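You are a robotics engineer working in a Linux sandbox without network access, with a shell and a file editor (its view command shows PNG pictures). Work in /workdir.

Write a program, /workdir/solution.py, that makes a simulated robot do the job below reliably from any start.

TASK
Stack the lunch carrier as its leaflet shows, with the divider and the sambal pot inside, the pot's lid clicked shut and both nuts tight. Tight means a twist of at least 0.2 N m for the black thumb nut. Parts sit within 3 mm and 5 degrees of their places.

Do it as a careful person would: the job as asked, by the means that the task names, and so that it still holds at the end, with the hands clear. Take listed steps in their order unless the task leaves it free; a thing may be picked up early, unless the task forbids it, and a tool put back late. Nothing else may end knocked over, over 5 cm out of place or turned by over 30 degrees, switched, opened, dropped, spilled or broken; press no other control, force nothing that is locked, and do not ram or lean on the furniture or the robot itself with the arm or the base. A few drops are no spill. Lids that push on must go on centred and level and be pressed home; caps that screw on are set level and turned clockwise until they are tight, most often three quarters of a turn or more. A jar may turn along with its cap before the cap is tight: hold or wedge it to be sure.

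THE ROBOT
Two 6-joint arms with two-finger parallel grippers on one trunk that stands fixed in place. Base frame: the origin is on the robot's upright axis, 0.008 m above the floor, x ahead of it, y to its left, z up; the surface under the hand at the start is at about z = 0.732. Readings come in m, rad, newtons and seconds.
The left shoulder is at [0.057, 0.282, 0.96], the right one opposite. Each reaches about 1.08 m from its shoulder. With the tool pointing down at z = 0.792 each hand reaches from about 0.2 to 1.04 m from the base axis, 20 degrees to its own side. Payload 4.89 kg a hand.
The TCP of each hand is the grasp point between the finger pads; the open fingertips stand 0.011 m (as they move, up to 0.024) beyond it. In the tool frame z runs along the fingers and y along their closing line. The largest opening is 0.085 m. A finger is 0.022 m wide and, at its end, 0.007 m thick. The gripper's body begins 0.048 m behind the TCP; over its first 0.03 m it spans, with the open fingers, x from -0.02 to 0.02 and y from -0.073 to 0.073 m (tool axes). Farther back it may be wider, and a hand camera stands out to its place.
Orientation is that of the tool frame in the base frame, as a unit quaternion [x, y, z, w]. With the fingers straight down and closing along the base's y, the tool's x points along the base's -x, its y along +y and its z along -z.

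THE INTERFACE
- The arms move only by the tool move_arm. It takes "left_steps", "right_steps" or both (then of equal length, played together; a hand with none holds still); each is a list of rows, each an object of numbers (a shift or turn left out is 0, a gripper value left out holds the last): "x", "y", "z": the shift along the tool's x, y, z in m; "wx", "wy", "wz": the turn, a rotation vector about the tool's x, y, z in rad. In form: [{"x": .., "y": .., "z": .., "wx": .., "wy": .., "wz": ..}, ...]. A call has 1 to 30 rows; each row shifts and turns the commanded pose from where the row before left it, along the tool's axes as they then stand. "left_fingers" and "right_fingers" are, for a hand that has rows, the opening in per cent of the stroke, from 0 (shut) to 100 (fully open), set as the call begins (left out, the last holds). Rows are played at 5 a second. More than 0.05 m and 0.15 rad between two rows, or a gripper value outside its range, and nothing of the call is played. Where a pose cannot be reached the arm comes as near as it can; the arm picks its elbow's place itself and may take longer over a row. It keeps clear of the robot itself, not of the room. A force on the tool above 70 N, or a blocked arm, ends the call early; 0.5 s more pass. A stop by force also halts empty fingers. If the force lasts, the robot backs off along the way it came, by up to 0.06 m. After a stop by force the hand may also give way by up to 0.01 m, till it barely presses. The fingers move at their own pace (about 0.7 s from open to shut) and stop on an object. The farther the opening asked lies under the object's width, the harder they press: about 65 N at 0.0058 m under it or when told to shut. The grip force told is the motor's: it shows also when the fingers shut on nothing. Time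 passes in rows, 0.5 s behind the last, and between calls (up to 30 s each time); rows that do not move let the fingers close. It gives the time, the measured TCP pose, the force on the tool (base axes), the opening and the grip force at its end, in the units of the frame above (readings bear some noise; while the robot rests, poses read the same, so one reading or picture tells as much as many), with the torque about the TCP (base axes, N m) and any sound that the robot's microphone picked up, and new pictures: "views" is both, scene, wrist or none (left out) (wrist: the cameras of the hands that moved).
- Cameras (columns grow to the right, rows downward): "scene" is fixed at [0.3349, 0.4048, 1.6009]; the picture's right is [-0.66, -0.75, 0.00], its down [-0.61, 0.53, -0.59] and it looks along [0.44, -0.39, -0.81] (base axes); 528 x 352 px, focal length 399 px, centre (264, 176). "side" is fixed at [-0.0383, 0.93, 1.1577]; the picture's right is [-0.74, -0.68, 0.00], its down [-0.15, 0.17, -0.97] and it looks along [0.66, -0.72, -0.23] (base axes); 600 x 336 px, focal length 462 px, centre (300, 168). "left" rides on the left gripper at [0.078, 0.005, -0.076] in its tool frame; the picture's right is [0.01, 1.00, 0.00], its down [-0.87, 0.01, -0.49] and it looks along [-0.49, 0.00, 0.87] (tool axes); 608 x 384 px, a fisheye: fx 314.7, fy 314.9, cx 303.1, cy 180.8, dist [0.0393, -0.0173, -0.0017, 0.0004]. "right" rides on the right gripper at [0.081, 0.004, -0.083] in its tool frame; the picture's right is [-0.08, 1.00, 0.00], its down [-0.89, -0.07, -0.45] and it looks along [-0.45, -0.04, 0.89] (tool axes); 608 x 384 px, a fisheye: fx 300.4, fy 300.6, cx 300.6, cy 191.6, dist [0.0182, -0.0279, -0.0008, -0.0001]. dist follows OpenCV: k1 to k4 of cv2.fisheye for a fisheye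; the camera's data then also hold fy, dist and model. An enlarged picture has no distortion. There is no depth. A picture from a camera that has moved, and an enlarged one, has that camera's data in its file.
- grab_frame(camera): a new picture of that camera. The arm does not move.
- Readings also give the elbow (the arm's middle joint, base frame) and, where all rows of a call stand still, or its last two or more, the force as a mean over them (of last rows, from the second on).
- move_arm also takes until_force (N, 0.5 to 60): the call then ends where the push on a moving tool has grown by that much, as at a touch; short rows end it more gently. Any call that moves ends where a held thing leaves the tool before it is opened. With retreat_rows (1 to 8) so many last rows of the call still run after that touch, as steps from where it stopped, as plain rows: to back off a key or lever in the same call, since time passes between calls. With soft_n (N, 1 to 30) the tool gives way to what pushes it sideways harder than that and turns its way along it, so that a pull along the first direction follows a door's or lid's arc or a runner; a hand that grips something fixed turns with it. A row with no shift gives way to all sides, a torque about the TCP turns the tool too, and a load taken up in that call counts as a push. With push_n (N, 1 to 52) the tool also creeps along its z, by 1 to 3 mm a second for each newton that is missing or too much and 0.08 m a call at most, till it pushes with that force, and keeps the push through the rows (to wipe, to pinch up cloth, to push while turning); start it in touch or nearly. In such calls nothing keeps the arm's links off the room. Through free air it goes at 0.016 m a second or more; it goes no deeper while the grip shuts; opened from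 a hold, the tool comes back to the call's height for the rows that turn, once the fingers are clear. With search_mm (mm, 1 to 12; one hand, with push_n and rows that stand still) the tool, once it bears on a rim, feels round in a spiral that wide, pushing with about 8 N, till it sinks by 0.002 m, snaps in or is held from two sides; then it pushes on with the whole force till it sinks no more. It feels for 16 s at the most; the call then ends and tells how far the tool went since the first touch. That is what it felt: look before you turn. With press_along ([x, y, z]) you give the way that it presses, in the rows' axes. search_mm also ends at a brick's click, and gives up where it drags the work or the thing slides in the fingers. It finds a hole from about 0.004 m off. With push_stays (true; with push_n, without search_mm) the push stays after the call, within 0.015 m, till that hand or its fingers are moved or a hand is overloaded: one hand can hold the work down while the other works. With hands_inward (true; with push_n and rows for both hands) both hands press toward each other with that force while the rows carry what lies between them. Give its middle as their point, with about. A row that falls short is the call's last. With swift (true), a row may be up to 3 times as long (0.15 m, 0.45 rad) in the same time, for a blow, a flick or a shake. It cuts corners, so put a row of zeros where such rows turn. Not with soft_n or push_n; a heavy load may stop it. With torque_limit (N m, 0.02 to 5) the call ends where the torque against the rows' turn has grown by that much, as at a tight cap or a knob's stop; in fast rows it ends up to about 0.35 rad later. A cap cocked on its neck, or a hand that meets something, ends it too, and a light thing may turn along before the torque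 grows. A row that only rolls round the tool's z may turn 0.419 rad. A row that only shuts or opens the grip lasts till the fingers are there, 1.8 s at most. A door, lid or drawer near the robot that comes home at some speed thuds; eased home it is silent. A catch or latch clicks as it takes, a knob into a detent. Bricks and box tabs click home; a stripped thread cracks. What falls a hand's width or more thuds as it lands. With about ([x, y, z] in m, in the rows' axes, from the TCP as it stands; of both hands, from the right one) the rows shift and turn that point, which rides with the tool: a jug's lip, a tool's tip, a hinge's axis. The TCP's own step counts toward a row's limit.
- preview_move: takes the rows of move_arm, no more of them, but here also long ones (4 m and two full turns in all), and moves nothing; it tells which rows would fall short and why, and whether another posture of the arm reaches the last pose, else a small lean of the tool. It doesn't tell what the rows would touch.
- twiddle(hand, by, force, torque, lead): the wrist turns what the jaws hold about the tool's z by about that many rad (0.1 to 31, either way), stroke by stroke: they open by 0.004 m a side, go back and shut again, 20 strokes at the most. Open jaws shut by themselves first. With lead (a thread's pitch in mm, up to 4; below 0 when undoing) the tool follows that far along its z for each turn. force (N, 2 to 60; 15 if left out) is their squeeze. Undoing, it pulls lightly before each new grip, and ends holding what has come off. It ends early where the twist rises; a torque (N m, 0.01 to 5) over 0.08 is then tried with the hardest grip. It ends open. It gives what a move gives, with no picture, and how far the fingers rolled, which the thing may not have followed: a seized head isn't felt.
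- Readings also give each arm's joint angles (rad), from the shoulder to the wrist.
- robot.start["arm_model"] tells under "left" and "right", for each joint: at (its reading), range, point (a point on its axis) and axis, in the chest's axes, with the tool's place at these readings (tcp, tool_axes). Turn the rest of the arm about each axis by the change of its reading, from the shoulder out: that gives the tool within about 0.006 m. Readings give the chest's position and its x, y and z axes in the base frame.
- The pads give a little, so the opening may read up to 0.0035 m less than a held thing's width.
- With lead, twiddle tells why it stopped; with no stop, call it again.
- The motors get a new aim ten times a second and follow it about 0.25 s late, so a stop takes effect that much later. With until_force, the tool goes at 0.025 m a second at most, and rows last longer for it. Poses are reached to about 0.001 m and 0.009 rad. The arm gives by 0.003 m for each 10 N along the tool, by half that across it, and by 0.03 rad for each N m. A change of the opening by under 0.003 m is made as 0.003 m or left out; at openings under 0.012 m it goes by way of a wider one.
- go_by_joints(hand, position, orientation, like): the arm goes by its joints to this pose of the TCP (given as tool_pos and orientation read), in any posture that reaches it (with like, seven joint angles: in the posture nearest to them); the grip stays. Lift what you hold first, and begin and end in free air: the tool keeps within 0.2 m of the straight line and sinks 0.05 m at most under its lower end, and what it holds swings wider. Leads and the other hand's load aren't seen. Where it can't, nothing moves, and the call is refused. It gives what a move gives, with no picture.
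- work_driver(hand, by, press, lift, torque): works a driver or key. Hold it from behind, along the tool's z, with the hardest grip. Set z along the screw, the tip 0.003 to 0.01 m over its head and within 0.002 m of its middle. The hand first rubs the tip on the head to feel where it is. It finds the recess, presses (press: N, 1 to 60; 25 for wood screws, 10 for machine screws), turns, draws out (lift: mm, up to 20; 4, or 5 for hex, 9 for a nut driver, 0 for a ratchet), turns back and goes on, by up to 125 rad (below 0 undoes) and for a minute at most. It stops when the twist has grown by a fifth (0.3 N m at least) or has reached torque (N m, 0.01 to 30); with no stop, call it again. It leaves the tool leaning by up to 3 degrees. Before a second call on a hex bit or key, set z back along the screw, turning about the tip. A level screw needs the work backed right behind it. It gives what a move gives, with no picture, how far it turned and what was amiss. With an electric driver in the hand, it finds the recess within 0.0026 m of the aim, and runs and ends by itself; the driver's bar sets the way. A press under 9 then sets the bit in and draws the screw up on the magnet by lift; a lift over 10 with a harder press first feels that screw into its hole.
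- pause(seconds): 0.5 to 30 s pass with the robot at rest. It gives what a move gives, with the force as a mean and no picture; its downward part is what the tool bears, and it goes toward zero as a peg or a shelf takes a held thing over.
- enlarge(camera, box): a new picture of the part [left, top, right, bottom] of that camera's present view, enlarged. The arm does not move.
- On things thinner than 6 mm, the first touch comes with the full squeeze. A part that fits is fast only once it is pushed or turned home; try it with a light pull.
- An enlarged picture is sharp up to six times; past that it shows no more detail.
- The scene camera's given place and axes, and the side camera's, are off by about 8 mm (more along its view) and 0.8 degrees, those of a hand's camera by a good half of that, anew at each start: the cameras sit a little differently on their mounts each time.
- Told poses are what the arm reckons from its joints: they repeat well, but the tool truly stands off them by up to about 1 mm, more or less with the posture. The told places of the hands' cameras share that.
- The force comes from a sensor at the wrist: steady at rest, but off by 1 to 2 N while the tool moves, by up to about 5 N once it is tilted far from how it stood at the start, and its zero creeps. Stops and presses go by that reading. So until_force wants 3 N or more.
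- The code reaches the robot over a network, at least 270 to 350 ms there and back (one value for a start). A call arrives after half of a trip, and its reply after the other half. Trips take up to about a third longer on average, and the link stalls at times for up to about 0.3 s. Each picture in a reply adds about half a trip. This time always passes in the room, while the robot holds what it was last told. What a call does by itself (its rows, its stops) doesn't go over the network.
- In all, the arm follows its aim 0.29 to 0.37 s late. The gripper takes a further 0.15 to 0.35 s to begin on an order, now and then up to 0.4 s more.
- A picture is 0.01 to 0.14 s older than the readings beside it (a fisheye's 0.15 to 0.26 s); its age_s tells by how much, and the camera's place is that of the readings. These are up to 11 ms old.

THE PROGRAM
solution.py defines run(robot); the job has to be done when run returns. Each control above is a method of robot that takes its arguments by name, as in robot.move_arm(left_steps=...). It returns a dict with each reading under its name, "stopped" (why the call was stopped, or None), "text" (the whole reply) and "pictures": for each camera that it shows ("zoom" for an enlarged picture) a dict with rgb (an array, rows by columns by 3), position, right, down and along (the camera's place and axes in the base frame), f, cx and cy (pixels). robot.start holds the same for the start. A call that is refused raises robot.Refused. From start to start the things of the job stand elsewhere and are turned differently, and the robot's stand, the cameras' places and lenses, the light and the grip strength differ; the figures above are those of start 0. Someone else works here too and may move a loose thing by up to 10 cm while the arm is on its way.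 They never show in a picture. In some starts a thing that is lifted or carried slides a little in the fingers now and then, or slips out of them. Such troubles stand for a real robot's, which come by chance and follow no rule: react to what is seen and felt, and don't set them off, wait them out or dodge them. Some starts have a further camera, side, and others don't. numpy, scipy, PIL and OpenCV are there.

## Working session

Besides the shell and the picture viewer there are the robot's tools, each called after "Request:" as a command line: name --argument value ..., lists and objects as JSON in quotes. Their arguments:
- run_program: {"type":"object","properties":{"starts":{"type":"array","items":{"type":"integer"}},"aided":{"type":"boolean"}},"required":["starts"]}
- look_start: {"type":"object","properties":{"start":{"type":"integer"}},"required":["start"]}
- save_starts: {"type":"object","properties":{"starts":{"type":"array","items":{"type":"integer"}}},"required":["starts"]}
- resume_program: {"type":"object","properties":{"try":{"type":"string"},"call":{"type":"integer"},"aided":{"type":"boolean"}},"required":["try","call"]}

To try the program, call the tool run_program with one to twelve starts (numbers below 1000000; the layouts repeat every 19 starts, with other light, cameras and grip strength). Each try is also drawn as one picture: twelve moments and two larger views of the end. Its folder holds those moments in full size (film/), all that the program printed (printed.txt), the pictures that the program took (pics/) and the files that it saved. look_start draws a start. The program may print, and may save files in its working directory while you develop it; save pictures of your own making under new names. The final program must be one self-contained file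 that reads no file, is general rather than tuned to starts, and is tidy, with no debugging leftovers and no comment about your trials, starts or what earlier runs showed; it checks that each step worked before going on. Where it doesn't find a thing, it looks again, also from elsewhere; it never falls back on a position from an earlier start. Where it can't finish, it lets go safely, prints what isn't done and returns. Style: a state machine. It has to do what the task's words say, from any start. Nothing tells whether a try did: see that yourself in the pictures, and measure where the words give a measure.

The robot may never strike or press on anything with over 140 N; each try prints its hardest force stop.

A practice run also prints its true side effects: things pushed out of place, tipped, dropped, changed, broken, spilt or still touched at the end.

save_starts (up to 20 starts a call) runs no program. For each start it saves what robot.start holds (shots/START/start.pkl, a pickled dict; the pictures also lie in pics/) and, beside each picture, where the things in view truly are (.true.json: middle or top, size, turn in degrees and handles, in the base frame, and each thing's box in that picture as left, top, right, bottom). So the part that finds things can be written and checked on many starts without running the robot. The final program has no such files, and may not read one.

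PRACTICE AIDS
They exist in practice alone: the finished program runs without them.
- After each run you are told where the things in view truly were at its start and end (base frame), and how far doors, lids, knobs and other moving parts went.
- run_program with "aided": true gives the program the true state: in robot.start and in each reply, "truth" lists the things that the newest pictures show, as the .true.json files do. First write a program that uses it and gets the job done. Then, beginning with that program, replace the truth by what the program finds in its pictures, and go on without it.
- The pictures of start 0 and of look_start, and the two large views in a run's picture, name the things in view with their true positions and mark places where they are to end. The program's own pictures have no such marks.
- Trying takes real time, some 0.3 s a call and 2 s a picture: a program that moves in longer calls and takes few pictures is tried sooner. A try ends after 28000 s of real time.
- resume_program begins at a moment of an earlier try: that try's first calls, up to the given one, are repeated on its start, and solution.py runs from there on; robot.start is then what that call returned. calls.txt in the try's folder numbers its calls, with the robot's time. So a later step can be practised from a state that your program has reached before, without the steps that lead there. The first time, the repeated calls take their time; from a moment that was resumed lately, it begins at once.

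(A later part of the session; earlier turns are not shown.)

```bash
cd /workdir && cat src/50_job.py | sed -n 1,420p
```

```text
# ---------------------------------------------------------------- the job

TABLE_HEIGHTS = (0.73, 0.745)
SCALES = (0.93, 0.97, 1.01, 1.05)
STATIONS = [(0.5, 0.36), (0.76, 0.32), (0.5, 0.06), (0.68, 0.04)]
FOUND = 0.55        # the share of its edges that a thing has to show to be recognised
STILL_THERE = 0.36  # and the share that will do where it is known to be
PATIENCE = 8        # setbacks in one step before the job is given up


class State(Enum):
    CALIBRATE = auto()
    FIND_CARRIER = auto()
    SEARCH = auto()
    FIND_PART = auto()
    PICK = auto()
    INSPECT = auto()
    CARRY = auto()
    ALIGN = auto()
    INSERT = auto()
    RELEASE = auto()
    PRESS = auto()
    REACH_NUT = auto()
    STEADY = auto()
    RUN_DOWN = auto()
    TIGHTEN = auto()
    LET_UP = auto()
    CHECK = auto()
    PUT_BACK = auto()
    FINISH = auto()
    GIVE_UP = auto()
    END = auto()


def widened(points, by):
    middle = points.mean(axis=0)
    return points + by * unit(points - middle)


class Job:
    """Each state is the method of the same name; it returns the next state or raises a Setback."""

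    def __init__(self, robot):
        self.robot = robot
        self.hands = {name: Hand(robot, name) for name in ("left", "right")}
        self.scene = Scene()
        self.setbacks = Counter()
        self.interrupted = State.FIND_PART
        self.sweeps = {}
        self.carrier_views = []
        self.target = self.seat = None
        self.stroke = self.hold = None

    @property
    def tries(self):
        """How often the present step has been set back."""
        return self.setbacks[len(self.scene.done)]

    @property
    def step(self):
        return self.scene.to_do[0]

    @property
    def hand(self):
        return self.hands[self.step.hand]

    def other(self, hand):
        return self.hands["left" if hand.name == "right" else "right"]

    def size(self, millimetres):
        return millimetres * MM * self.scene.carrier.scale

    def run(self, state=State.CALIBRATE):
        while state is not State.END:
            enter(self, state)  #DEV
            try:
                state = getattr(self, state.name.lower())()
            except Setback as setback:
                state = self.recover(state, setback)

    def recover(self, state, setback):
        print(f"{state.name.lower()}: {setback}")
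        log("SETBACK", setback)  #DEV
        self.setbacks[len(self.scene.done)] += 1
        if state in (State.FINISH, State.GIVE_UP):
            return State.END
        lost = self.hand.load and not self.hand.grips_something
        if lost:
            self.hand.load = None
        self.stroke = None
        if self.tries > PATIENCE:
            return State.GIVE_UP
        if self.hold is not None:
            return State.LET_UP
        if setback.state is State.FIND_CARRIER:
            self.interrupted = state
        return State.SEARCH if lost else setback.state or state

    # ---- moves and looks that several states use

    def travel(self, hand, goal, **options):
        hand.move(*route(hand, goal, self.scene.cloud()), **options)

    def park(self, hand):
        home = hand_pose((0.44, SIDE_ROOM[hand.name] * hand.side, 1.05))
        if gap(hand.pose, home)[0] > 0.02:
            self.travel(hand, home, rest=0)

    def make_room(self, hand):
        self.park(self.other(hand))

    def sweep(self, hand):
        """Pictures of this hand's side of the table; after each setback they are taken from other places."""
        self.make_room(hand)
        change = 0.07 * np.sin(2.2 * self.setbacks.total())
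        views = []
        for x, y in STATIONS:
            station = hand_pose((x - abs(change) / 2, (y + change) * hand.side, 1.045), 6 * change)
            self.travel(hand, hand.kept_in(station))
            views.append(hand.look())
        return views

    def two_views(self, hand, marks, facing=hand_pose((0, 0, 0))):
        views = []
        for pose in viewpoints(hand, marks, facing, self.scene.cloud(), 0.22):
            self.travel(hand, pose)
            views += screened([hand.zoom(widened(marks, 6 * MM))], [hand.held] if hand.load else [])
        return views

    def measure_carrier(self, hand, facing, added=()):
        scene = self.scene
        self.carrier_views = views = self.two_views(hand, scene.stack_marks(), facing)
        stack = fit(scene.stack(added, but=self.step), views, leeway(4, 1.5, 0, 0.04), 5 * MM)
        stack = polish(stack, views, leeway(2, 1, 0, 0.02))
        note("stack", stack, views)  #DEV
        if stack.match < STILL_THERE:
            raise Setback("the carrier isn't where it was", State.FIND_CARRIER)
        scene.carrier = scene.carrier.at(stack.pose)

    def measure_load(self, views):
        """Finds how the part lies in the fingers; tells how far that is from how it was thought to lie."""
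        hand, before = self.hand, self.hand.held
        held = in_fingers(self.step.part, before, hand.pose, hand.opening, views)
        note("load", held, views, twist_of=inverse(hand.pose) @ held.pose @ inverse(hand.load.pose))  #DEV
        if held.match < STILL_THERE or not hand.grips_something:
            raise Setback(f"the {self.step.part.name} isn't in the fingers as it should be", State.PUT_BACK)
        hand.load = held.at(inverse(hand.pose) @ held.pose)
        return np.linalg.norm(held.corners() - before.corners(), axis=1).max()

    def over_seat(self, height):
        """The tool's pose that holds the part so many millimetres over its seat."""
        return shifted(self.seat, self.size(height) * Z) @ inverse(self.hand.load.pose)

    def choose_seat(self):
        scene, step = self.scene, self.step
        cost, yaw = best_seat(self.hand, step, scene.carrier, self.hand.load.pose, scene.stack().cloud())
        log("seat", cost, yaw)  #DEV
        self.seat = upright(scene.carrier.point(step.seat), yaw_of(scene.carrier.pose) + yaw)

    def look_at_seat(self, proud):
        """Measures the carrier and the part set on it, which may stand so far (mm) over its seat.

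        After a setback it looks from another side."""
        hand, step, scene = self.hand, self.step, self.scene
        yaw = wrap(yaw_of(scene.carrier.pose), np.pi) if step.part is DIVIDER else hand_yaw(hand.pose)
        facing = hand_pose((0, 0, 0), yaw - 0.7 * np.sign(yaw) * (self.tries % 2))
        self.make_room(hand)
        self.measure_carrier(hand, facing, [] if proud else step.solids)
        views = screened(self.carrier_views, [scene.stack(but=step)])
        self.seat = upright(scene.carrier.point(step.seat), yaw_of(scene.carrier.pose))
        body = best_of(fit(Body(step.part.solids, shifted(self.seat, by * MM * Z), scene.carrier.scale), views,
                           leeway(3, 3, 0.05, 0.05)) for by in np.arange(0, proud + 7, 3))
        body = polish(body, views, leeway(2, 2, 0.03, 0.02))
        note("check", body, views, twist_of=inverse(self.seat) @ body.pose)  #DEV
        return body

    def sits(self, body, proud):
        """Whether the part is in its place, or no more than so many millimetres over it."""
        off = inverse(self.seat) @ body.pose
        angle = tilt_of(off) if self.step.part.is_round else gap(self.seat, body.pose)[1]
        return (body.match > FOUND and np.linalg.norm(off[:2, 3]) < 3 * MM and angle < 0.07
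                and -3 * MM < off[2, 3] < (proud + 2.5) * MM)

    def seated_part(self, proud):
        """The part in its place. If two looks show that it isn't, it has to be taken again."""
        for _ in range(2):
            body = self.look_at_seat(proud)
            if self.sits(body, proud):
                self.step.raised = (self.step.part is NUT) * (body.position[2] - self.seat[2, 3]) / self.size(1)
                return body
            self.setbacks[len(self.scene.done)] += 1
        raise Setback(f"the {self.step.part.name} isn't in its place",
                      State.REACH_NUT if self.step.twist else State.SEARCH)

    def let_go(self):
        hand, part = self.hand, self.step.part
        hand.set_fingers(max(self.size(part.width) + SLACK * MM, 14 * MM))
        hand.load = None
        hand.move(hand.pose @ frame(-self.size(2 * part.depth + 12) * Z), stride=8 * MM, rest=0)

    def turn_nut(self, angles, enough):
        """One stroke, in pieces, until the twist that the nut bears at rest is enough; tells that twist."""
        hand, holder, stroke = self.hand, self.other(self.hand), self.stroke
        holder.read(hand.reply if hand.reply["time"] > holder.reply["time"] else holder.reply)
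        if not holder.bear_down(16.0):
            raise Setback("the steadying hand has lost the lid")
        free, turned = hand.twist_about(stroke.axis), 0.0
        for angle in angles:
            stopped = hand.swing(stroke, angle, None if turned else 0)
            felt, turned = hand.twist_about(stroke.axis) - free, turned + angle
            log("tq", felt, turned, holder.force - holder.unloaded)  #DEV
            if stopped or not hand.grips_something:
                raise Setback("the nut has jammed or left the fingers")
            if felt > enough:
                break
        hand.swing(stroke, -turned, self.size(NUT.width) + SLACK * MM)
        return felt

    # ---- states

    def calibrate(self):
        for hand in self.hands.values():
            if hand.name in self.sweeps:
                continue
            sweep, views, station = self.sweep(hand), [], at_height(hand.pose, 1.01)[:3, 3]
            pads, tool = View(hand.enlarged(apply(hand.pose, [(0, -0.058, -0.01), (0, 0.058, -0.01)]))), hand.pose
            for yaw in (-0.55, -1.6, 1.6, 0.55):
                hand.move(hand_pose(station, yaw))
                views.append(hand.zoom(apply(hand.pose, circle_of((-0.06, 0, 0.25), 0.17))))
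            mount = calibrate(views + sweep, Level(station - 0.3, station + 0.3, 0.75, 0.7 * MM), pads, tool)
            if mount is None:
                raise Setback(f"the {hand.name} camera's place couldn't be measured")
            hand.mount, self.sweeps[hand.name] = mount, sweep
            for view in sweep:
                view.pose = view.told @ mount
        return State.FIND_CARRIER

    def find_carrier(self):
        scene, first = self.scene, self.scene.carrier is None
        hand = self.other(self.hand) if self.hand.load else self.hand
        top, base = scene.top_storey()
        storeys = [solid.moved(step.seat) for step in scene.done if step.part.ears for solid in step.part.core]
        ears = [solid.moved(step.seat) for step in scene.done
                for solid in (step.part.core if step.part is HANDLE else step.part.ears)]
        whole = Part("carrier", GREEN_TIN.core + storeys, top.cues, RODS + ears)
        views = sum(self.sweeps.values(), []) if first and not self.setbacks else self.sweep(hand)
        tables, scales = (TABLE_HEIGHTS, SCALES) if first else ([scene.table], [scene.carrier.scale])
        lift = base * MM * np.mean(scales)
        last = scene.carrier
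        for guess in spot(top, views, (0.45, -0.25), (0.98, 0.28), np.add(tables, lift), scales, 4):
            if top is GREEN_TIN and not has_colour(top, guess, views):
                continue
            scene.carrier = Body(GREEN_TIN.solids, shifted(guess.pose, -lift * Z), guess.scale)
            marks = scene.carrier.point(np.vstack([circle_of(z * Z, 80) for z in (BASE_HEIGHT, ROD_TOP)]))
            close = []
            for aside in (-0.05, 0.05):
                hand.move(hand.drawn_in(hand_pose(scene.carrier.position + (-0.03, aside, 0.25 if first else 0.3))))
                close.append(hand.zoom(marks))
            body = locate(whole, scene.carrier, close, 0.03 if first else 0.0)
            note("carrier", body, close)  #DEV
            if body.match > (STILL_THERE if storeys else FOUND) and tilt_of(body.pose) < 0.03:
                scene.carrier = Body(GREEN_TIN.solids, body.pose, body.scale)
                break
        else:
            scene.carrier = last
            raise Setback("the carrier wasn't found")
        if first:
            for name, sweep in self.sweeps.items():
                scene.take_stock(self.hands[name], sweep)
        return self.interrupted

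    def search(self):
        """Looks for the part on the table, and on the carrier, where it may have been left or fallen."""
        hand, step, scene = self.hand, self.step, self.scene
        hand.set_fingers(FULL_OPENING)
        body = self.look_at_seat(step.proud + 1)
        if self.sits(body, step.proud) and self.target is not None:
            return State.PRESS if step.part is ORANGE_LID else State.CHECK
        scene.take_stock(hand, self.sweep(hand))
        if self.target is not None:
            scene.add_guesses(step.part, [body] * (body.match > FOUND) + scene.on_top(step.part, self.carrier_views))
        return State.FIND_PART

    def find_part(self):
        hand, part = self.hand, self.step.part
        self.make_room(hand)
        hand.set_fingers(self.size(part.width) + GAPE * MM)
        guesses = self.scene.guesses[part]
        for guess in [guess for guess in guesses if guess.match > 0.8 * guesses[0].match]:
            views = self.two_views(hand, widened(guess.corners(), 8 * MM + (0.02 if part.ears else 0)))
            body = locate(part, guess, views)
            note("part", body, views, likeness=likeness(part, body, views))  #DEV
            if body.match > FOUND and likeness(part, body, views) > part.faintest:
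                guesses[0] = self.target = body
                return State.PICK
            guesses.pop(0)
        raise Setback(f"the {part.name} isn't where it was seen", State.SEARCH)

    def pick(self):
        hand, part, body = self.hand, self.step.part, self.target
        cost, grip = best_grip(hand, self.step, body, self.scene.carrier, self.scene.cloud(but=body))
        if grip is None:
            raise Setback(f"there is no room to take the {part.name}", State.SEARCH)
        self.travel(hand, grip @ frame(-APPROACH * Z))
        view = hand.zoom(widened(body.corners(), 8 * MM))
        near = fit(body, [view], leeway(2, 0.3, 0, 0.02), 2.5 * MM)
        note("near", near, [view], cost=cost, moved=(near.position - body.position) / MM)  #DEV
        if near.match < FOUND or gap(near.pose, body.pose)[0] > 3 * MM:
            raise Setback(f"the {part.name} has been moved", State.SEARCH)
        before = hand.pose
        if hand.feel((near.pose @ inverse(body.pose) @ grip, 5 * MM)):
            hand.move(before)
            raise Setback(f"the fingers met something on the way to the {part.name}", State.SEARCH)
        if not hand.grip(self.size(part.width), part.squeezes):
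            self.let_go()
            raise Setback(f"the fingers missed the {part.name}", State.FIND_PART)
        in_hand = inverse(hand.pose) @ near.pose
        hand.load, hand.heard = near.at(flat_in_pads(in_hand) if part is DIVIDER else in_hand), ""
        self.scene.guesses[part].pop(0)
        hand.move(shifted(hand.pose, APPROACH * Z), stride=0.01)
        self.measure_load([hand.zoom(widened(hand.held.corners(), 8 * MM))])
        return State.INSPECT

    def inspect(self):
        """The divider is edge-on to the camera of the hand that holds it, so the other hand looks at its face."""
        if self.step.part is not DIVIDER:
            return State.CARRY
        hand, other = self.hand, self.other(self.hand)
        self.travel(hand, hand_pose((0.56, 0.08 * hand.side, 1.04)), rest=0)
        marks = widened(hand.held.corners(), 15 * MM)
        facing = hand_pose((0, 0, 0), hand.side * np.pi / 2, 0.7)
        sight = other.bracket[:3, 3] + 0.3 * unit([-0.35, 0, 1])
        other.move(shifted(facing, marks.mean(axis=0) - apply(facing, sight)))
        hand.read(other.reply)
        views = screened([other.zoom(marks)], [Body(hand.blocks(hand.opening), hand.pose)])
        self.park(other)
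        starts = [hand.pose @ frame(by * MM * Z) @ turn(angle * Y) @ hand.load.pose
                  for by in (0, 8) for angle in np.linspace(-0.4, 0.4, 9)]
        held = best_of(fit(hand.held.at(start), views, np.array([0, 5 * MM, 5 * MM, 0.08, 0, 0, 0]), 6 * MM)
                       for start in starts)
        note("inspect", held, views, twist_of=inverse(hand.held.pose) @ held.pose)  #DEV
        hand.load = held.at(inverse(hand.pose) @ held.pose)
        self.measure_load([hand.zoom(widened(hand.held.corners(), 8 * MM))])
        return State.CARRY

    def carry(self):
        self.make_room(self.hand)
        self.choose_seat()
        self.measure_carrier(self.hand, self.over_seat(0))
        self.choose_seat()
        return State.ALIGN

    def align(self):
        hand, step, scene = self.hand, self.step, self.scene
        self.measure_load([hand.zoom(widened(hand.held.corners(), 8 * MM))])
        self.travel(hand, hand.drawn_in(self.over_seat(ROD_TOP + 16 - step.seat[2])), rest=0)
        hand.move(self.over_seat(step.entry + 12), stride=0.015)
        views = [hand.zoom(widened(np.vstack([hand.held.corners(), hand.held.corners() - 0.025 * Z]), 6 * MM))]
        if self.measure_load(views) > 3 * MM:
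            raise Setback(f"the {step.part.name} has slid in the fingers")
        others = [scene.on_carrier([solid for solid in scene.stack().solids if solid not in step.host])]
        views = screened(screened(views, [hand.held]) + self.carrier_views, others)
        host = polish(scene.on_carrier(step.host), views, leeway(1.5, 1, 0, 0.01))
        note("host", host, views, moved=(host.position - scene.carrier.position) / MM)  #DEV
        one = fit(host, views[:1], leeway(1.5, 0, 0, 0.003), 1.5 * MM)  #DEV
        note("host1", one, views[:1], moved=(one.position - host.position) / MM)  #DEV
        if host.match < STILL_THERE:
            raise Setback("the carrier isn't where it was", State.CARRY)
        yaw = yaw_of(hand.held.pose)
        if not step.part.is_round:
            yaw += wrap(yaw_of(host.pose) - yaw, np.pi)
        self.seat = upright(host.point(step.seat), yaw)
        return State.INSERT

    def insert(self):
        """Lowers the part into its place by feel; a nut that lands on the rod's tip is tried close by."""
        hand, step, aim = self.hand, self.step, self.seat
        legs = [(step.entry + 2, 2)] + [(step.entry - 6, 2), (6, 5)] * (step.entry > 20)
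        legs.append((-1 if step.part is POT else -6, 2))
        around = np.vstack([circle_of(0, 0.8 * MM, 6)[[0, 2, 4, 1, 3, 5]], circle_of(0, 1.5 * MM, 10)])
        hand.move(self.over_seat(step.entry + 9), self.over_seat(step.entry + 5))
        for aside in [np.zeros(3)] + list(around) * (step.part is NUT):
            clear = at_height(hand.pose, self.over_seat(step.entry + 3.5)[2, 3])
            self.seat = shifted(aim, aside)
            hand.feel((clear, 3 * MM), *[(self.over_seat(height), stride * MM) for height, stride in legs])
            height = (hand.held.position[2] - self.seat[2, 3]) / self.size(1)
            log("inserted", height, six(inverse(aim) @ hand.held.pose))  #DEV
            if height < step.proud + 3.5 or not hand.grips_something:
                return State.RELEASE
        note("stopped", hand.held, [hand.zoom(widened(hand.held.corners(), 20 * MM))])  #DEV
        hand.move(self.over_seat(max(height, step.entry) + 12), stride=5 * MM)
        raise Setback(f"the {step.part.name} was stopped {height:.0f} mm over its seat", State.INSPECT)

    def release(self):
        self.let_go()
        return State.PRESS if self.step.part is ORANGE_LID else State.CHECK

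    def press(self):
        """Presses the middle of the pot's lid with the shut fingers, harder and harder until it clicks."""
        def clicked():
            return "snap" in hand.heard or "click" in hand.heard

        hand, yaw = self.hand, hand_yaw(self.hand.pose)
        lid = self.seated_part(self.step.proud)
        hand.set_fingers(0)
        top = hand_pose(lid.point(CAP_HEIGHT * Z) + fingertip(0) * Z, yaw)
        self.travel(hand, shifted(top, 0.02 * Z))
        free, pushes = hand.force[2], 0
        hand.feel((shifted(top, -5 * MM * Z), 2 * MM))
        while not clicked() and hand.force[2] - free < 56 and pushes < 20:
            hand.play([{"z": MM}] * 3)
            pushes += 1
        hand.play([{"z": -3 * MM}] * (pushes + 7))
        if not clicked():
            raise Setback("the pot's lid didn't click")
        return State.CHECK

    def reach_nut(self):
```

```bash
cd /workdir && sed -n 420,520p src/50_job.py; cat src/40_hand.py
```

```text
    def reach_nut(self):
        """Chooses which hand turns the nut and which steadies the carrier, and sets the fingers round the nut."""
        step, scene, plans = self.step, self.scene, []
        for hand in self.hands.values():
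            nut = Body(NUT.solids, frame(scene.carrier.point(step.seat)), scene.carrier.scale)
            cost, stroke = best_stroke(hand, nut, scene.stack(but=step).cloud())
            if stroke:
                more, hold = best_hold(self.other(hand), scene.carrier, scene.stack().cloud(), hand, stroke)
                plans.append((cost + more, hand.name, stroke, hold))
        _, step.hand, stroke, hold = min(plans, default=(0, step.hand, None, None))
        if hold is None:
            raise Setback("there is no room to turn the nut", State.FIND_CARRIER)
        hand = self.hand
        hand.set_fingers(self.size(NUT.width) + SLACK * MM)
        seen = self.seated_part(step.proud).position
        error = np.r_[(seen + self.seat[:3, 3])[:2] / 2, self.seat[2, 3]] - nut.position
        self.stroke, self.hold = stroke.moved(error), shifted(hold, error)
        log("stroke", hand.name, stroke.angle, hand_yaw(stroke.start), stroke.lean, "hold", hand_yaw(hold), np.pi - tilt_of(hold))  #DEV
        self.travel(hand, hand.drawn_in(shifted(self.stroke.start, 0.035 * Z)), rest=0)
        hand.move(shifted(self.stroke.start, 0.025 * Z))
        if hand.feel((self.stroke.start, 3 * MM)):
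            raise Setback("the fingers met something on the way to the nut")
        return State.STEADY

    def steady(self):
        """The other hand comes down on the green lid, so that the carrier can't turn along with the nut."""
        holder, over = self.other(self.hand), shifted(self.hold, 0.015 * Z)
        holder.move(holder.kept_in(over @ frame(-0.12 * Z), wrist_of(over)), width=0, rest=0)
        holder.move(over @ frame(-0.04 * Z), over, stride=0.02)
        if not holder.feel((shifted(self.hold, -8 * MM * Z), 3 * MM)):
            raise Setback("the steadying hand didn't find the lid")
        return State.RUN_DOWN

    def run_down(self):
        """Turns the nut stroke by stroke until it resists; one that is only to be started stays short of its seat."""
        step, stroke = self.step, self.stroke
        way = step.raised + (4 if step.twist > SNUG else -1.5)
        for _ in range(int(2 * np.pi * way / PITCH / stroke.angle)):
            felt = self.turn_nut([stroke.angle], SNUG)
            if felt > SNUG:
                return State.TIGHTEN if felt < step.twist else State.LET_UP
        if step.twist > SNUG:
            raise Setback("the nut turns without coming down")
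        return State.LET_UP

    def tighten(self):
        for _ in range(40):
            if self.turn_nut([self.stroke.angle / 4] * 4, self.step.twist) > self.step.twist:
                return State.LET_UP
        raise Setback("the nut doesn't get tight")

    def let_up(self):
        hand, holder = self.hand, self.other(self.hand)
        hold, self.hold = self.hold, None
        if self.stroke is None:
            hand.set_fingers(self.size(NUT.width) + SLACK * MM)
        if gap(holder.pose, hold)[0] < 0.06:
            over = shifted(holder.pose, 0.025 * Z)
            holder.move(over, stride=8 * MM, rest=0)
            holder.move(over @ frame(-0.04 * Z), holder.kept_in(over @ frame(-0.12 * Z), wrist_of(over)), rest=0)
        hand.move(shifted(hand.pose, 0.025 * Z), stride=8 * MM, rest=0)
        return State.CHECK if self.stroke else State.REACH_NUT

    def check(self):
        step, scene = self.step, self.scene
        self.seated_part(step.proud if step.part is NUT and step.twist < TIGHT else 0)
        scene.done.append(scene.to_do.pop(0))
        self.target = None
        if not scene.to_do:
            return State.FINISH
        return State.REACH_NUT if self.step.twist else State.FIND_PART

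    def put_back(self):
        """Sets the part down where it was taken."""
        hand = self.hand
        pose = self.target.pose @ inverse(hand.load.pose)
        self.make_room(hand)
        self.travel(hand, shifted(pose, APPROACH * Z))
        hand.feel((shifted(pose, -2 * MM * Z), 3 * MM))
        self.let_go()
        return State.SEARCH

    def finish(self):
        for hand in self.hands.values():
            self.park(hand)
        return State.END

    def give_up(self):
        print("not done:", ", ".join(("screw down the " if step.twist else "fit the ") + step.part.name
                                     for step in self.scene.to_do))
        if self.hold is not None:
            self.let_up()
        if self.hand.load:
            self.put_back()
        for hand in self.hands.values():
            hand.set_fingers(hand.opening + SLACK * MM)
        return State.FINISH


def run(robot):
    Job(robot).run()


# ---------------------------------------------------------------- an arm with its gripper and camera

class Setback(Exception):
    """Something didn't go as planned; `state` is where the job takes it up again."""

    def __init__(self, reason, state=None):
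        super().__init__(reason)
        self.state = state


def row_between(a, b):
    step = inverse(a) @ b
    return dict(zip(("x", "y", "z", "wx", "wy", "wz"), np.r_[step[:3, 3], rotvec_of(step)].round(8).tolist()))


SIDE_ROOM = {"left": 0.46, "right": 0.34}    # how far out a wrist goes without need; the right one is near a wall


class Hand:
    def __init__(self, robot, name):
        self.robot, self.name = robot, name
        self.side = 1 if name == "left" else -1
        self.read(robot.start)
        self.lens = robot.start["pictures"][name]
        self.bracket = inverse(self.pose) @ View(self.lens).told
        self.shoulder = np.add(robot.start["chest position"], robot.start["arm_model"][name]["point"][0])
        self.mount = np.eye(4)
        self.load = None    # what it holds, as a body in the tool's axes
        self.heard = ""
        self.unloaded = self.force

    def read(self, reply):
        def reading(key):
            return reply[f"{self.name}_{key}"]

        self.reply = reply
        self.pose = frame(reading("tool_pos"), Rotation.from_quat(reading("orientation")).as_matrix())
        self.opening, self.grasp = max(reading("opening"), 0.0), reading("grasp_force")
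        self.force, self.torque = np.array(reading("force")), np.array(reading("wrist_torque"))

    @property
    def held(self):
        return self.load.at(self.pose @ self.load.pose)

    @property
    def grips_something(self):
        return self.opening > 1.2 * MM and self.grasp > 0.8

    def blocks(self, opening=None):
        """Boxes round the hand as it is, with its load, or round the bare hand at another opening."""
        blocks = hand_blocks(opening or self.opening, self.bracket)
        if self.load and not opening:
            corners = self.load.corners() / MM
            blocks.append(Block(corners.min(axis=0), corners.max(axis=0), lines=[]))
        return blocks

    def field(self, carrier):
        """The corners of the rectangle in which this hand looks for things."""
        near, far = carrier.position[1] + np.sort([0.54 * self.side, -0.28 * self.side])
        return np.array([0.34, near]), np.array([1.12, far])

    def overhang(self, pose, needed=(0, 0, 0)):
        """How far the wrist stands farther out than both its side room and the point where it is needed."""
        return max(self.side * wrist_of(pose)[1] - max(SIDE_ROOM[self.name], self.side * needed[1]), 0)

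    def kept_in(self, pose, needed=(0, 0, 0)):
        return self.drawn_in(shifted(pose, -self.side * self.overhang(pose, needed) * Y))

    def wrist_joints(self, pose):
        """The places of the wrist's two bends with the tool at this pose, and the axis of the elbow."""
        way = wrist_of(pose) - self.shoulder
        bearing = np.arctan2(way[1], way[0]) + self.side * np.arcsin(min(0.135 / np.hypot(*way[:2]), 1))
        across = np.array([-np.sin(bearing), np.cos(bearing), 0])
        return wrist_of(pose), wrist_of(pose) - 0.1 * unit(np.cross(pose[:3, 2], across)), across

    def spine(self, pose):
        """Points along the middle of the gripper's body and of the wrist."""
        outer, inner, _ = self.wrist_joints(pose)
        return np.vstack([np.linspace(apply(pose, -0.12 * Z), outer, 4), np.linspace(outer, inner, 3)])

    def reaches(self, pose):
        """Whether the upper arm and the forearm span the way to this pose, with the wrist's roll in its range."""
        _, inner, across = self.wrist_joints(pose)
        span = inner - self.shoulder
        return np.linalg.norm(span - across * (span @ across)) < 0.805 and abs(hand_yaw(pose)) < 2.3

    def drawn_in(self, pose):
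        """The pose, moved toward the shoulder as far as is needed to reach it."""
        inward = 5 * MM * unit((self.shoulder - pose[:3, 3]) * [1, 1, 0])
        for _ in range(80):
            if self.reaches(pose):
                break
            pose = shifted(pose, inward)
        return pose

    def play(self, rows, width=None, **options):
        """Plays rows of move_arm; tells why they were cut short, if they were."""
        if width is not None:
            options[f"{self.name}_fingers"] = float(np.clip(100 * width / 0.085, 0, 100))
        for first in range(0, len(rows), 30):
            self.read(self.robot.move_arm(**{f"{self.name}_steps": rows[first:first + 30]}, **options))
            self.heard += self.reply.get("heard") or ""
            if self.reply["stopped"]:
                break
        return self.reply["stopped"]

    def rows(self, legs):
        """The rows that lead through the legs, each a goal and the longest stride toward it."""
        rows, start = [], self.pose
        for goal, stride in legs:
            poses = between(start, goal, stride)
            rows += map(row_between, poses, poses[1:])
            start = goal
        return rows

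    def move(self, *goals, stride=None, width=None, rest=2):
        """Goes through free air; the rows of rest at the end let the arm settle."""
        stride = stride or (0.048 if self.load is None else 0.032)
        rows = [{}] * (width is not None) + self.rows([(goal, stride) for goal in goals]) + [{}] * rest
        stopped = self.play(rows, width)
        if stopped:
            raise Setback(f"the {self.name} arm was {stopped}")

    def feel(self, *legs, force=4.0):
        """Goes slowly until the tool meets something; tells whether it did."""
        self.unloaded = self.force
        return bool(self.play(self.rows(legs), until_force=force))

    def bear_down(self, push):
        """Bears with about this push on what the tool has felt; tells whether it got the push."""
        for _ in range(6):
            missing = push * Z - (self.force - self.unloaded)
            if missing[2] < 0.25 * push:
                return True
            self.move(shifted(self.pose, -missing * [0.15, 0.15, 0.4] * MM))
        return False

    def swing(self, stroke, angle, width=None):
        """Sets the fingers, then turns by this angle clockwise round the stroke's axis; tells whether it was stopped."""
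        count = int(abs(angle) / (0.14 if stroke.lean else 0.41)) + 1
        rows = [{}] * (width is not None) + [row_between(stroke.start, stroke.at(angle / count))] * count
        return bool(self.play(rows, width, torque_limit=0.9))

    def twist_about(self, point):
        """The torque that the tool feels about the upright through this point."""
        return self.torque[2] + np.cross(self.pose[:3, 3] - point, self.force)[2]

    def set_fingers(self, width):
        self.play([{}], width)

    def grip(self, width, squeezes):
        """Closes on a thing no harder than is needed to hold it; tells whether it is held."""
        for squeeze in squeezes:
            if squeeze < np.inf:
                self.set_fingers(width + 2.5 * MM)
            self.set_fingers(max(width - squeeze * MM, 0))
            if self.grasp > 2.2:
                break
        return self.grips_something

    def view_from(self, pose, picture=None):
        """The camera's view with the tool at this pose; without a picture, only to tell what it would show."""
        view = View(picture or self.lens, self.mount)
        if picture is None:
            view.pose = pose @ self.bracket @ self.mount
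        hide_gripper(view, pose, self.opening)
        view.record = (self.name, pose, self.opening)  #DEV
        return view

    def look(self):
        view = self.view_from(self.pose, self.robot.grab_frame(camera=self.name)["pictures"][self.name])
        if self.load is not None:
            view.hide(self.held.corners())
        return view

    def enlarged(self, points):
        """An enlarged picture of as many of these points as the camera sees."""
        view = self.view_from(self.pose)
        pixels = view.project(points)
        low = np.clip(pixels.min(axis=0), 0, view.size - 60)
        high = np.clip(pixels.max(axis=0), low + 60, view.size)
        return self.robot.enlarge(camera=self.name, box=[int(edge) for edge in (*low, *high)])["pictures"]["zoom"]

    def zoom(self, points):
        return self.view_from(self.pose, self.enlarged(points))
```

```bash
cd /workdir && cat src/45_plan.py src/48_scene.py src/30_parts.py
```

```text
# ---------------------------------------------------------------- planning ways, views and grips

GAPE = 15.0         # mm by which the fingers open wider than what they are to take
SLACK = 7.0         # and than what they let go
APPROACH = 0.045    # the straight last part of the way to a grip


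def clearance(blocks, poses, cloud, least=20.0):
    """The least distance (mm, up to `least`) between a cloud of points and the hand's boxes at any of these poses."""
    corners = np.vstack([block.corners() for block in blocks])
    low, high = corners.min(axis=0), corners.max(axis=0)
    for pose in poses:
        local = apply(inverse(pose), cloud) / MM
        local = local[np.all((local > low - least) & (local < high + least), axis=1)]
        least = min(block.distances(local).min(initial=least) for block in blocks)
    return least


def route(hand, goal, cloud):
    """Waypoints to a goal: straight where that is free, else up, across and down."""
    def above(pose, z):
        heights = [height for height in (pose[2, 3] + 0.06, z) if pose[2, 3] < height <= z]
        return [pose] + [hand.drawn_in(at_height(pose, height)) for height in heights]

    blocks = hand.blocks()
    for z in np.arange(min(hand.pose[2, 3], goal[2, 3], 1.1), 1.12, 0.012):
        up, down = above(hand.pose, z), above(goal, z)
        if clearance(blocks, between(up[-1], down[-1], 0.015), cloud) > 13:
            break
    corners = [side[-1:] * (len(side) > 1) for side in (up, down)]
    return up[1:] + corners[0] + corners[1] + down[::-1]


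def viewpoints(hand, marks, facing, cloud, distance):
    """Two poses, turned like `facing` and well apart, from which the camera sees most of the marks."""
    middle, blocks, options = marks.mean(axis=0), hand.blocks(), []
    for ahead in (0.35, 0.2, 0.5, 0.05, 0.65):
        for aside in (-0.28, 0.28, 0, -0.52, 0.52, -0.72, 0.72):
            sight = hand.bracket[:3, 3] + distance * unit([-np.tan(ahead), np.tan(aside), 1])
            pose = hand.kept_in(shifted(facing, middle - apply(facing, sight)), middle - 0.04 * hand.side * Y)
            while clearance(blocks, between(pose, shifted(pose, 0.1 * Z), 0.03), cloud) < 18:
                pose = hand.drawn_in(shifted(pose, 0.01 * Z))
            view = hand.view_from(pose)
            seen = view.shows(view.project(marks), 12)
            if hand.load is not None:
                seen &= ~hand.load.at(pose @ hand.load.pose).covers(marks, view.eye)
            worth = seen.mean() - 0.1 * abs(ahead - 0.35) - 0.3 * max(abs(aside) - 0.28, 0)
            options.append((worth - 0.5 * np.linalg.norm(view.eye - middle), unit(view.eye - middle), pose))
    pair = max(((a, b) for a in options for b in options),
               key=lambda pair: pair[0][0] + pair[1][0] + 1.5 * min(np.linalg.norm(pair[0][1] - pair[1][1]), 0.45))
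    return sorted((option[2] for option in pair), key=lambda pose: gap(pose, hand.pose)[0])


def crowding(room):
    """The cost of working with so many millimetres of room."""
    return np.inf if room < 1 else (max(10 - room, 0) / 6) ** 2


def best_seat(hand, step, carrier, in_hand, cloud):
    """The cost and the yaw of the handiest way to set down a part that lies in the hand like this."""
    blocks = hand.blocks((step.part.width * carrier.scale + SLACK) * MM)
    seat = step.seat + 0.5 * step.proud * Z
    best = np.inf, 0.0
    for yaw in np.radians(np.arange(0, 360, 10 if step.part.is_round else 180)):
        tool = upright(carrier.point(seat), yaw_of(carrier.pose) + yaw) @ inverse(in_hand)
        over = shifted(tool, (ROD_TOP + 10 - seat[2]) * MM * carrier.scale * Z)
        cost = 0.06 * hand_yaw(tool) ** 2 + (0 if hand.reaches(over) else 1 + 50 * gap(over, hand.drawn_in(over))[0])
        if cost < best[0] and hand.reaches(tool):
            best = min(best, (cost + crowding(clearance(blocks, between(tool, over, 0.02), cloud)), yaw))
    return best


def grip_pose(part, body, middle, yaw, lean):
    """The tool's pose for a grip; with a lean, the lower corners of the pads go no deeper than without."""
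    depth = (part.depth * body.scale - 9 * abs(np.sin(lean))) / np.cos(lean) * MM
    beyond = fingertip(part.width * MM * body.scale)
    return body.pose @ hand_pose(np.multiply(middle, MM * body.scale), yaw, lean) @ frame((depth - beyond) * Z)


def grips(part, body):
    """The ways to take a part: a cost, the tool's pose, and a label shared by those that set it down alike."""
    for index, (middle, yaw, cost) in enumerate(part.holds):
        for lean in (0, 0.15, 0.3, 0.45, 0.53, 0.6, -0.3):
            tool = grip_pose(part, body, middle, yaw, lean)
            yield cost + 0.8 * abs(lean) + 0.06 * hand_yaw(tool) ** 2, tool, (0 if part.is_round else index, lean)


def best_grip(hand, step, body, carrier, cloud):
    """The cost and the tool's pose of the grip that leaves most room, both here and on the carrier."""
    blocks = hand.blocks((step.part.width * body.scale + GAPE) * MM)
    best, seat_costs = (np.inf, None), {}
    for cost, tool, label in sorted(grips(step.part, body), key=lambda grip: grip[0]):
        before = tool @ frame(-APPROACH * Z)
        if cost >= best[0] or not all(hand.reaches(pose) for pose in (tool, before, shifted(tool, APPROACH * Z))):
            continue
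        if label not in seat_costs:
            seat_costs[label] = best_seat(hand, step, carrier, inverse(tool) @ body.pose, cloud)[0]
        cost += seat_costs[label] + 20 * hand.overhang(before, body.position)
        if cost < best[0]:
            cost += crowding(clearance(blocks, between(tool, before, 0.02), cloud))
        if cost < best[0]:
            best = cost, tool
    return best


@dataclass
class Stroke:
    """A clockwise turn of the tool, from a pose, round the upright through a point."""
    start: np.ndarray
    axis: np.ndarray
    angle: float
    lean: float

    def at(self, angle):
        return frame(self.axis) @ turn(-angle * Z) @ frame(-self.axis) @ self.start

    def moved(self, by):
        return replace(self, start=shifted(self.start, by), axis=self.axis + by)


def best_stroke(hand, nut, cloud):
    """The cost and the course of the longest, most upright stroke round a nut on its seat."""
    blocks = hand.blocks((NUT.width * nut.scale + SLACK) * MM)
    best = np.inf, None
    for lean in (0, 0.1, 0.2, 0.35, 0.5):
        poses = []
        for yaw in np.arange(2.2, -2.2, -0.075):
            pose = grip_pose(NUT, nut, 12 * Z, yaw, lean)
            free = hand.reaches(shifted(pose, 0.025 * Z)) and clearance(blocks, [pose], cloud) > 4
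            poses = poses + [pose] if free else []
            if len(poses) > 6 and 2 * lean + 10 / len(poses) < best[0]:
                best = 2 * lean + 10 / len(poses), Stroke(poses[0], nut.position, 0.075 * (len(poses) - 1), lean)
    return best


def best_hold(hand, carrier, cloud, turner, stroke):
    """The cost and the tool's pose with which shut fingers bear on the green lid, well clear of the turning hand."""
    blocks, options = hand.blocks(0.1 * MM), []
    local = carrier.local(cloud)
    cloud = cloud[(local[:, 2] > LID_TOP + 2) | (np.linalg.norm(local[:, :2], axis=1) > 66)]
    turning = [stroke.at(angle) for angle in np.linspace(0, stroke.angle, 5)]
    swept = np.vstack([Body(turner.blocks(0.035), pose).cloud()[::3] for pose in turning])
    spine = np.vstack([turner.spine(pose) for pose in turning])
    places = carrier.point(circle_of(LID_TOP * Z, 48, 18))
    for place, yaw, lean in product(places, np.arange(0.3, 1.9, 0.3), np.arange(0.35, 1.15, 0.15)):
        pose = hand_pose(place, -hand.side * yaw, lean) @ frame((-9 * MM, 0, -fingertip(0)))
        apart = np.linalg.norm(hand.spine(pose)[:, None] - spine, axis=2).min()
        if apart > 0.15 and hand.reaches(shifted(pose, 0.03 * Z)):
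            options.append((lean + (max(0.2 - apart, 0) / 0.05) ** 2 + 20 * hand.overhang(pose), pose))
    best = np.inf, None
    for cost, pose in sorted(options, key=lambda option: option[0]):
        if cost < best[0]:
            way = [pose, shifted(pose, 0.015 * Z), shifted(pose, 0.015 * Z) @ frame(-0.04 * Z)]
            cost += crowding(clearance(blocks, way, cloud)) + crowding(clearance(blocks, way, swept, 40) / 2 - 10)
        if cost < best[0]:
            best = cost, pose
    return best


# ---------------------------------------------------------------- what is known of the table

class Scene:
    """The carrier with what is stacked on it, and the likeliest places of the parts that are still loose."""

    def __init__(self):
        self.carrier = None
        self.done, self.to_do = [], leaflet()
        self.guesses = {}

    @property
    def table(self):
        return self.carrier.position[2]

    def on_carrier(self, solids):
        return Body(solids, self.carrier.pose, self.carrier.scale)

    def stack(self, added=(), but=None):
        """The carrier with what is on it, with some more solids, or without the part of one step."""
        latest = {step.place: step for step in self.done if but is None or step.place != but.place}
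        solids = [solid.moved(step.raised * Z) if step.raised else solid for step in latest.values() for solid in step.solids]
        return self.on_carrier(GREEN_TIN.solids + solids + list(added))

    def top_storey(self):
        """The topmost tin or lid, and the height (mm) from which its cues count."""
        storeys = [(step.part, step.seat[2]) for step in self.done if step.part.ears]
        return storeys[-1] if storeys else (GREEN_TIN, BASE_HEIGHT - TIN_HEIGHT)

    def stack_marks(self):
        """Points that a view of the carrier should take in."""
        part, base = self.top_storey()
        tips = [circle_of((side * ROD_X, 0, ROD_TOP), 9, 6) for side in (-1, 1)]
        return self.carrier.point(np.vstack(tips + [circle_of((base + part.height) * Z, 72)]))

    def loose(self):
        wanted = Counter(step.part for step in self.to_do if not step.twist)
        return [body for part, bodies in self.guesses.items() for body in bodies[:wanted[part]]]

    def cloud(self, but=None):
        """Points on everything that the hands have to keep clear of."""
        bodies = [] if self.carrier is None else [self.stack()] + self.loose()
        return np.vstack([np.zeros((0, 3))] + [body.cloud() for body in bodies if body is not but])

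    def on_top(self, part, views):
        """Where these views of the carrier show the part lying in its topmost tin or on its lid."""
        top, base = self.top_storey()
        middle = self.carrier.point((PLATE if top is GREEN_TIN else base + FLOOR) * Z)
        found = spot(part, views, middle[:2] - 0.06, middle[:2] + 0.06, [middle[2]], [self.carrier.scale], 2)
        return [body for body in found if body.match > part.faintest and not part.ears]

    def add_guesses(self, part, bodies):
        self.guesses[part] = sorted(self.guesses[part] + bodies, key=lambda body: -body.match)

    def take_stock(self, hand, views):
        """Notes where the views show this hand's parts; large parts go first, since they hide look-alikes."""
        parts = {step.part for step in self.to_do if step.hand == hand.name and not step.twist}
        self.guesses.update({part: [] for part in parts})
        for part in sorted(parts, key=LARGE_FIRST.index):
            others = np.vstack([body.cloud()[:, :2] for body in [self.carrier] + self.loose()])
            found = spot(part, views, *hand.field(self.carrier), [self.table, self.table + 0.01], [self.carrier.scale], 6)
            found = [body for body in found if body.match > part.faintest and has_colour(part, body, views)]
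            for body in found:
                body.match -= 0.3 * (np.linalg.norm(others - body.position[:2], axis=1).min() < 10 * MM)
            self.add_guesses(part, found)
            log("stock", part.name, [(b.position.round(3).tolist(), round(float(b.match), 2)) for b in self.guesses[part]])  #DEV

# ---------------------------------------------------------------- the parts (mm, origin under the middle)

ROD_X, ROD_TOP, BASE_HEIGHT, TIN_HEIGHT, FOOT, FLOOR, PLATE = 75.05, 184.0, 55.0, 58.0, 5.0, 8.0, 3.0
STOREY = TIN_HEIGHT - FOOT
LID_TOP = BASE_HEIGHT + 2 * STOREY + PLATE
PITCH = 1.0
SNUG, TIGHT = 0.13, 0.42    # N m: the twist of a nut that has come down, and the twist it is tightened to
POT_HEIGHT, POT_SHOULDER, CAP_HEIGHT, NUT_HEIGHT, DIVIDER_HEIGHT, GRIP_Z = 31.0, 24.0, 12.0, 15.0, 42.8, 45.8

# Colour measures as weights of log red, green and blue; their differences ignore exposure and colour cast.
DARK, PALE, REDDISH, GREENISH, WHITISH = (-1, 0, 0), (-1, 0, 1), (1, -1, 0), (-1, 1, 0), (-0.7, 0, 1)


@dataclass(eq=False)
class Part:
    """What a part looks like and how it can be held."""
    name: str
    core: list                                  # its solids, but for the ears
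    cues: list                                  # colour measure, a clear difference, pairs of points (more, less)
    ears: list = field(default_factory=list)    # the solids that show how a round core is turned
    oblong: bool = False
    hues: tuple = None                          # the range of its enamel's hue
    faintest: float = 0.4                       # the least fit of its cues that is worth a closer look
    holds: list = field(default_factory=list)   # middle of the grip, the hand's yaw, and a cost
    width: float = 0.0                          # between the pads
    squeezes: tuple = (np.inf,)                 # by how much the opening asked may lie under that, gentlest first
    depth: float = 0.0                          # how far the fingertips go past the middle of the grip

    @property
    def solids(self):
        return self.core + self.ears

    @property
    def height(self):
        return max(solid.corners()[:, 2].max() for solid in self.core)

    @property
    def is_round(self):
        return not (self.oblong or self.ears)


def bowl(height, foot):
    under = [(0, 0, 0)] + ([(58.5, 0, 0.3), (58.5, foot, 0)] if foot else [])
    return Turned(under + [(62, foot, 0.3), (62, height - 2.1, 0), (63.45, height - 2.1, 1), (63.45, height, 1),
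                           (59.8, height, 1), (59.8, height - 2.1, 1), (60, height - 2.1, 0), (60, foot + 3, 0),
                           (0, foot + 3, 0)], flank=0.5, spacing=4)


def eyelets(top, bore, radius, neck, root):
    solids, low = [], top - 2.9
    for side in (-1, 1):
        joint = side * (ROD_X - np.sqrt(radius ** 2 - neck ** 2))
        lines = [((side * root, y, z), (joint, y, z), 1) for y in (-neck, neck) for z in (low, top)]
        solids += [Turned([(bore, low, 0.6), (radius, low, 0.6), (radius, top, 1), (bore, top, 1.5), (bore, low, 0)],
                          at=(side * ROD_X, 0, 0), spacing=1.5),
                   Block((side * root, 0.3 - neck, low), (side * (ROD_X - bore - 1), neck - 0.3, top + 0.3),
                         lines=lines, spacing=2)]
    return solids


def ring(more, more_z, less, less_z, count=16):
    """Pairs of points on two circles round the upright axis."""
    return list(zip(circle_of(more_z * Z, more, count), circle_of(less_z * Z, less, count)))


def all_round(z, cost=lambda yaw: 0.0):
    return [(z * Z, yaw, cost(yaw)) for yaw in np.radians(np.arange(0, 360, 15))]


ROD_TIPS = [Turned([(2.95, 166.4, 0), (2.95, ROD_TOP - 1.5, 1), (1.97, ROD_TOP, 1), (0, ROD_TOP, 0)],
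                   at=(side * ROD_X, 0, 0), spacing=1) for side in (-1, 1)]
RODS = ROD_TIPS + [solid for side in (-1, 1) for solid in (
    Turned([(2.95, 27, 0), (2.95, 166.4, 0.3)], at=(side * ROD_X, 0, 0)),
    Block((side * 62, -5.9, 22), (side * 81, 5.9, 27), 0.6))]
POT_SEAT = Turned([(25.5, FLOOR + 0.3, 0.3), (25.5, 15, 0.5), (21.8, 15, 0.5), (21.8, FLOOR + 0.3, 0.3)])
RIM_CUES = [(DARK, 0.3, ring(61.6, 57, 56, 57, 32)), (DARK, 0.15, ring(61.6, 57, 67, 57, 32))]
TIN = dict(cues=RIM_CUES, faintest=0.2, ears=eyelets(43.9, 4.0, 9.5, 6.0, 62.0), width=3.6, depth=11,
           holds=[(apply(turn(yaw * Z), (0, side * 61.4, 47)), yaw, abs(np.sin(yaw))) for side in (-1, 1)
                  for yaw in np.radians([0, 15, -15, 30, -30, 180, 195, 165, 210, 150])])

GREEN_TIN = Part("green tin", [bowl(BASE_HEIGHT, 0)], RIM_CUES, ears=RODS, hues=(100, 180), faintest=0.2)
YELLOW_TIN = Part("yellow tin", [bowl(TIN_HEIGHT, FOOT), POT_SEAT], hues=(54, 100), **TIN)
RED_TIN = Part("red tin", [bowl(TIN_HEIGHT, FOOT)], hues=(0, 54), **TIN)
DIVIDER = Part(
    "divider",
    [Block((-1.55, -57.6, 0), (1.55, 57.6, DIVIDER_HEIGHT), spacing=2)],
    [(PALE, 0.8, [((0, y, 40), (x, y, 40)) for x in (-40, 40) for y in range(-50, 51, 25)]),
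     (PALE, 0.8, [((0, side * 52, z), (0, side * 65, z)) for side in (-1, 1) for z in (6, 22, 40)]),
     ((0, -1, 1), 0.3, [((0, y, z), (0, np.sign(y) * 70, z)) for y in (-40, -15, 15, 40) for z in (22, 40)])],
    oblong=True, width=3.1, depth=9,
    holds=[((0, y, 33.8), side * np.pi / 2, abs(y) / 200) for y in (0, -15, 15, -30, 30) for side in (-1, 1)])
POT = Part(
    "sambal pot",
    [Turned([(0, 0, 0), (19.5, 0, 0), (21, 1.5, 1), (21, POT_SHOULDER, 1), (18.55, POT_SHOULDER, 0.3), (18.55, 30, 1),
             (17.6, POT_HEIGHT, 0.5), (15.9, POT_HEIGHT, 1), (15.9, 28.1, 1), (0, 28.1, 0)], spacing=2)],
    [(PALE, 0.4, ring(18, 29, 9, 29) + ring(18, 29, 13, 29)), (WHITISH, 0.25, ring(18, 29, 32, 15)),
     (REDDISH, 0.2, ring(4, 29, 18, 29))],
    holds=all_round(18), width=42, squeezes=(1.3, 1.7, 2.1), depth=6.5)
ORANGE_LID = Part(
    "orange lid",
    [Turned([(0, 0, 0), (22.45, 0, 1), (22.45, 10.45, 1), (20.95, CAP_HEIGHT, 1), (0, CAP_HEIGHT, 0)], spacing=1.5)],
    [((1, 0, 0), 0.08, ring(18, 11, 28, 6) + ring(19, 6, 25, 6)), ((2, -1, 0), 0.15, ring(8, 11, 29, 6)),
     ((1, -0.75, 0), 0.06, ring(18, 11, 27, 6) + ring(13, 11, 34, 6))],
    holds=all_round(7.5), width=44.9, squeezes=(3.2, 4.2), depth=4.5)
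GREEN_LID = Part(
    "green lid",
    [Turned([(0, 0, 0), (58.5, 0, 0.1), (58.5, FOOT, 0), (63.4, FOOT, 1), (63.4, 6.9, 1), (62.6, 7.7, 0), (0, 7.7, 0)],
            spacing=4),
     Turned([(10.5, 8, 1), (10.5, 24.55, 0.5), (9.1, 26, 1), (0, 26, 0)], spacing=1.5)],
    [(GREENISH, 0.3, ring(58, 7, 69, 7, 24) + ring(40, 7, 72, 7)), (DARK, 0.5, ring(5, 22, 70, 7)),
     ((0, -1, 0), 0.5, ring(5, 22, 25, 7))],
    ears=eyelets(8.0, 3.75, 9.5, 6.2, 63.4), holds=all_round(18, lambda yaw: 0.25 * abs(np.cos(yaw))), width=21, depth=7)
HANDLE = Part(
    "handle",
    eyelets(PLATE, 3.7, 11.5, 10.9, 35.8) + [
        Block((-33, -10.7, 0), (-35.8, 10.7, 55), spacing=1.2), Block((33, -10.7, 0), (35.8, 10.7, 55), spacing=1.2),
        Turned([(8.7, -32.9, 1), (8.7, 32.9, 1)], at=(0, 0, GRIP_Z), rotvec=np.pi / 2 * Y)],
    [(PALE, 0.25, [((side * x, y * 7, 3), (side * x, y * 16, 3)) for x in (50, 60, 69, 78) for y in (-1, 1)]
      + [((side * 83, 0, 3), (side * 92, 0, 3))] * 2) for side in (-1, 1)]
    + [((0.5, -1, -0.5), 0.4, [((x, 0, 48), (x, y, 48)) for x in range(-26, 27, 13) for y in (-17, 17)])],
    oblong=True, holds=[(GRIP_Z * Z, yaw, 0.0) for yaw in (0, np.pi)], width=17.4, depth=12)
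NUT = Part(
    "thumb nut",
    [Turned([(0, 0, 0), (9, 0, 0.2), (9, 5, 0), (13.6, 5, 1), (13.6, 13.4, 1), (12.2, NUT_HEIGHT, 1),
             (0, NUT_HEIGHT, 0)], spacing=1.5), Turned([(3.2, NUT_HEIGHT, 1.5)], spacing=0.5)],
    [(DARK, 0.6, ring(8, 14, 24, 8) + ring(10, 8, 19, 8)), (PALE, 0.25, ring(8, 14, 26, 8)),
     (REDDISH, 0.08, ring(25, 8, 8, 14))],
    holds=all_round(10.5), width=26.8, depth=6)
LARGE_FIRST = [YELLOW_TIN, RED_TIN, GREEN_LID, HANDLE, DIVIDER, POT, ORANGE_LID, NUT]


@dataclass(eq=False)
class Step:
    """One picture of the leaflet."""
    part: Part
    hand: str
    seat: np.ndarray        # where the part belongs, from under the middle of the green tin
    entry: float            # the height over its seat at which it meets what takes it
    host: list              # the solids that take it
    proud: float = 0.0      # how far over its seat it may rest until it is pressed or screwed home
    twist: float = 0.0      # for a nut that is on its rod already: how hard it is to be screwed down
    raised: float = 0.0     # how far over its seat the part was seen after this step

    @property
    def place(self):
        return tuple(self.seat)

    @cached_property
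    def solids(self):
        return [solid.moved(self.seat) for solid in self.part.solids]


def leaflet():
    """The steps in their order. One nut is started before the other is tightened, lest that one lever the lid up."""
    first, second, third = (BASE_HEIGHT - FOOT + index * STOREY for index in range(3))
    yellow = Step(YELLOW_TIN, "left", first * Z, ROD_TOP - 41 - first, GREEN_TIN.solids)
    pot = Step(POT, "right", (first + FLOOR) * Z, 7, yellow.solids)
    nuts = [Step(NUT, "right", tip.pose[:3, 3] + (LID_TOP + PLATE) * Z, ROD_TOP - LID_TOP - PLATE, [tip], 8)
            for tip in ROD_TIPS]
    return [Step(DIVIDER, "right", PLATE * Z, BASE_HEIGHT - PLATE, GREEN_TIN.solids), yellow, pot,
            Step(ORANGE_LID, "right", pot.seat + POT_SHOULDER * Z, POT_HEIGHT - POT_SHOULDER, pot.solids, 2),
            Step(RED_TIN, "left", second * Z, ROD_TOP - 41 - second, GREEN_TIN.solids),
            Step(GREEN_LID, "right", third * Z, ROD_TOP - FOOT - third, RODS),
            Step(HANDLE, "right", LID_TOP * Z, ROD_TOP - LID_TOP, RODS, 2),
            *nuts, replace(nuts[1], twist=SNUG), replace(nuts[0], twist=TIGHT), replace(nuts[1], twist=TIGHT)]
```

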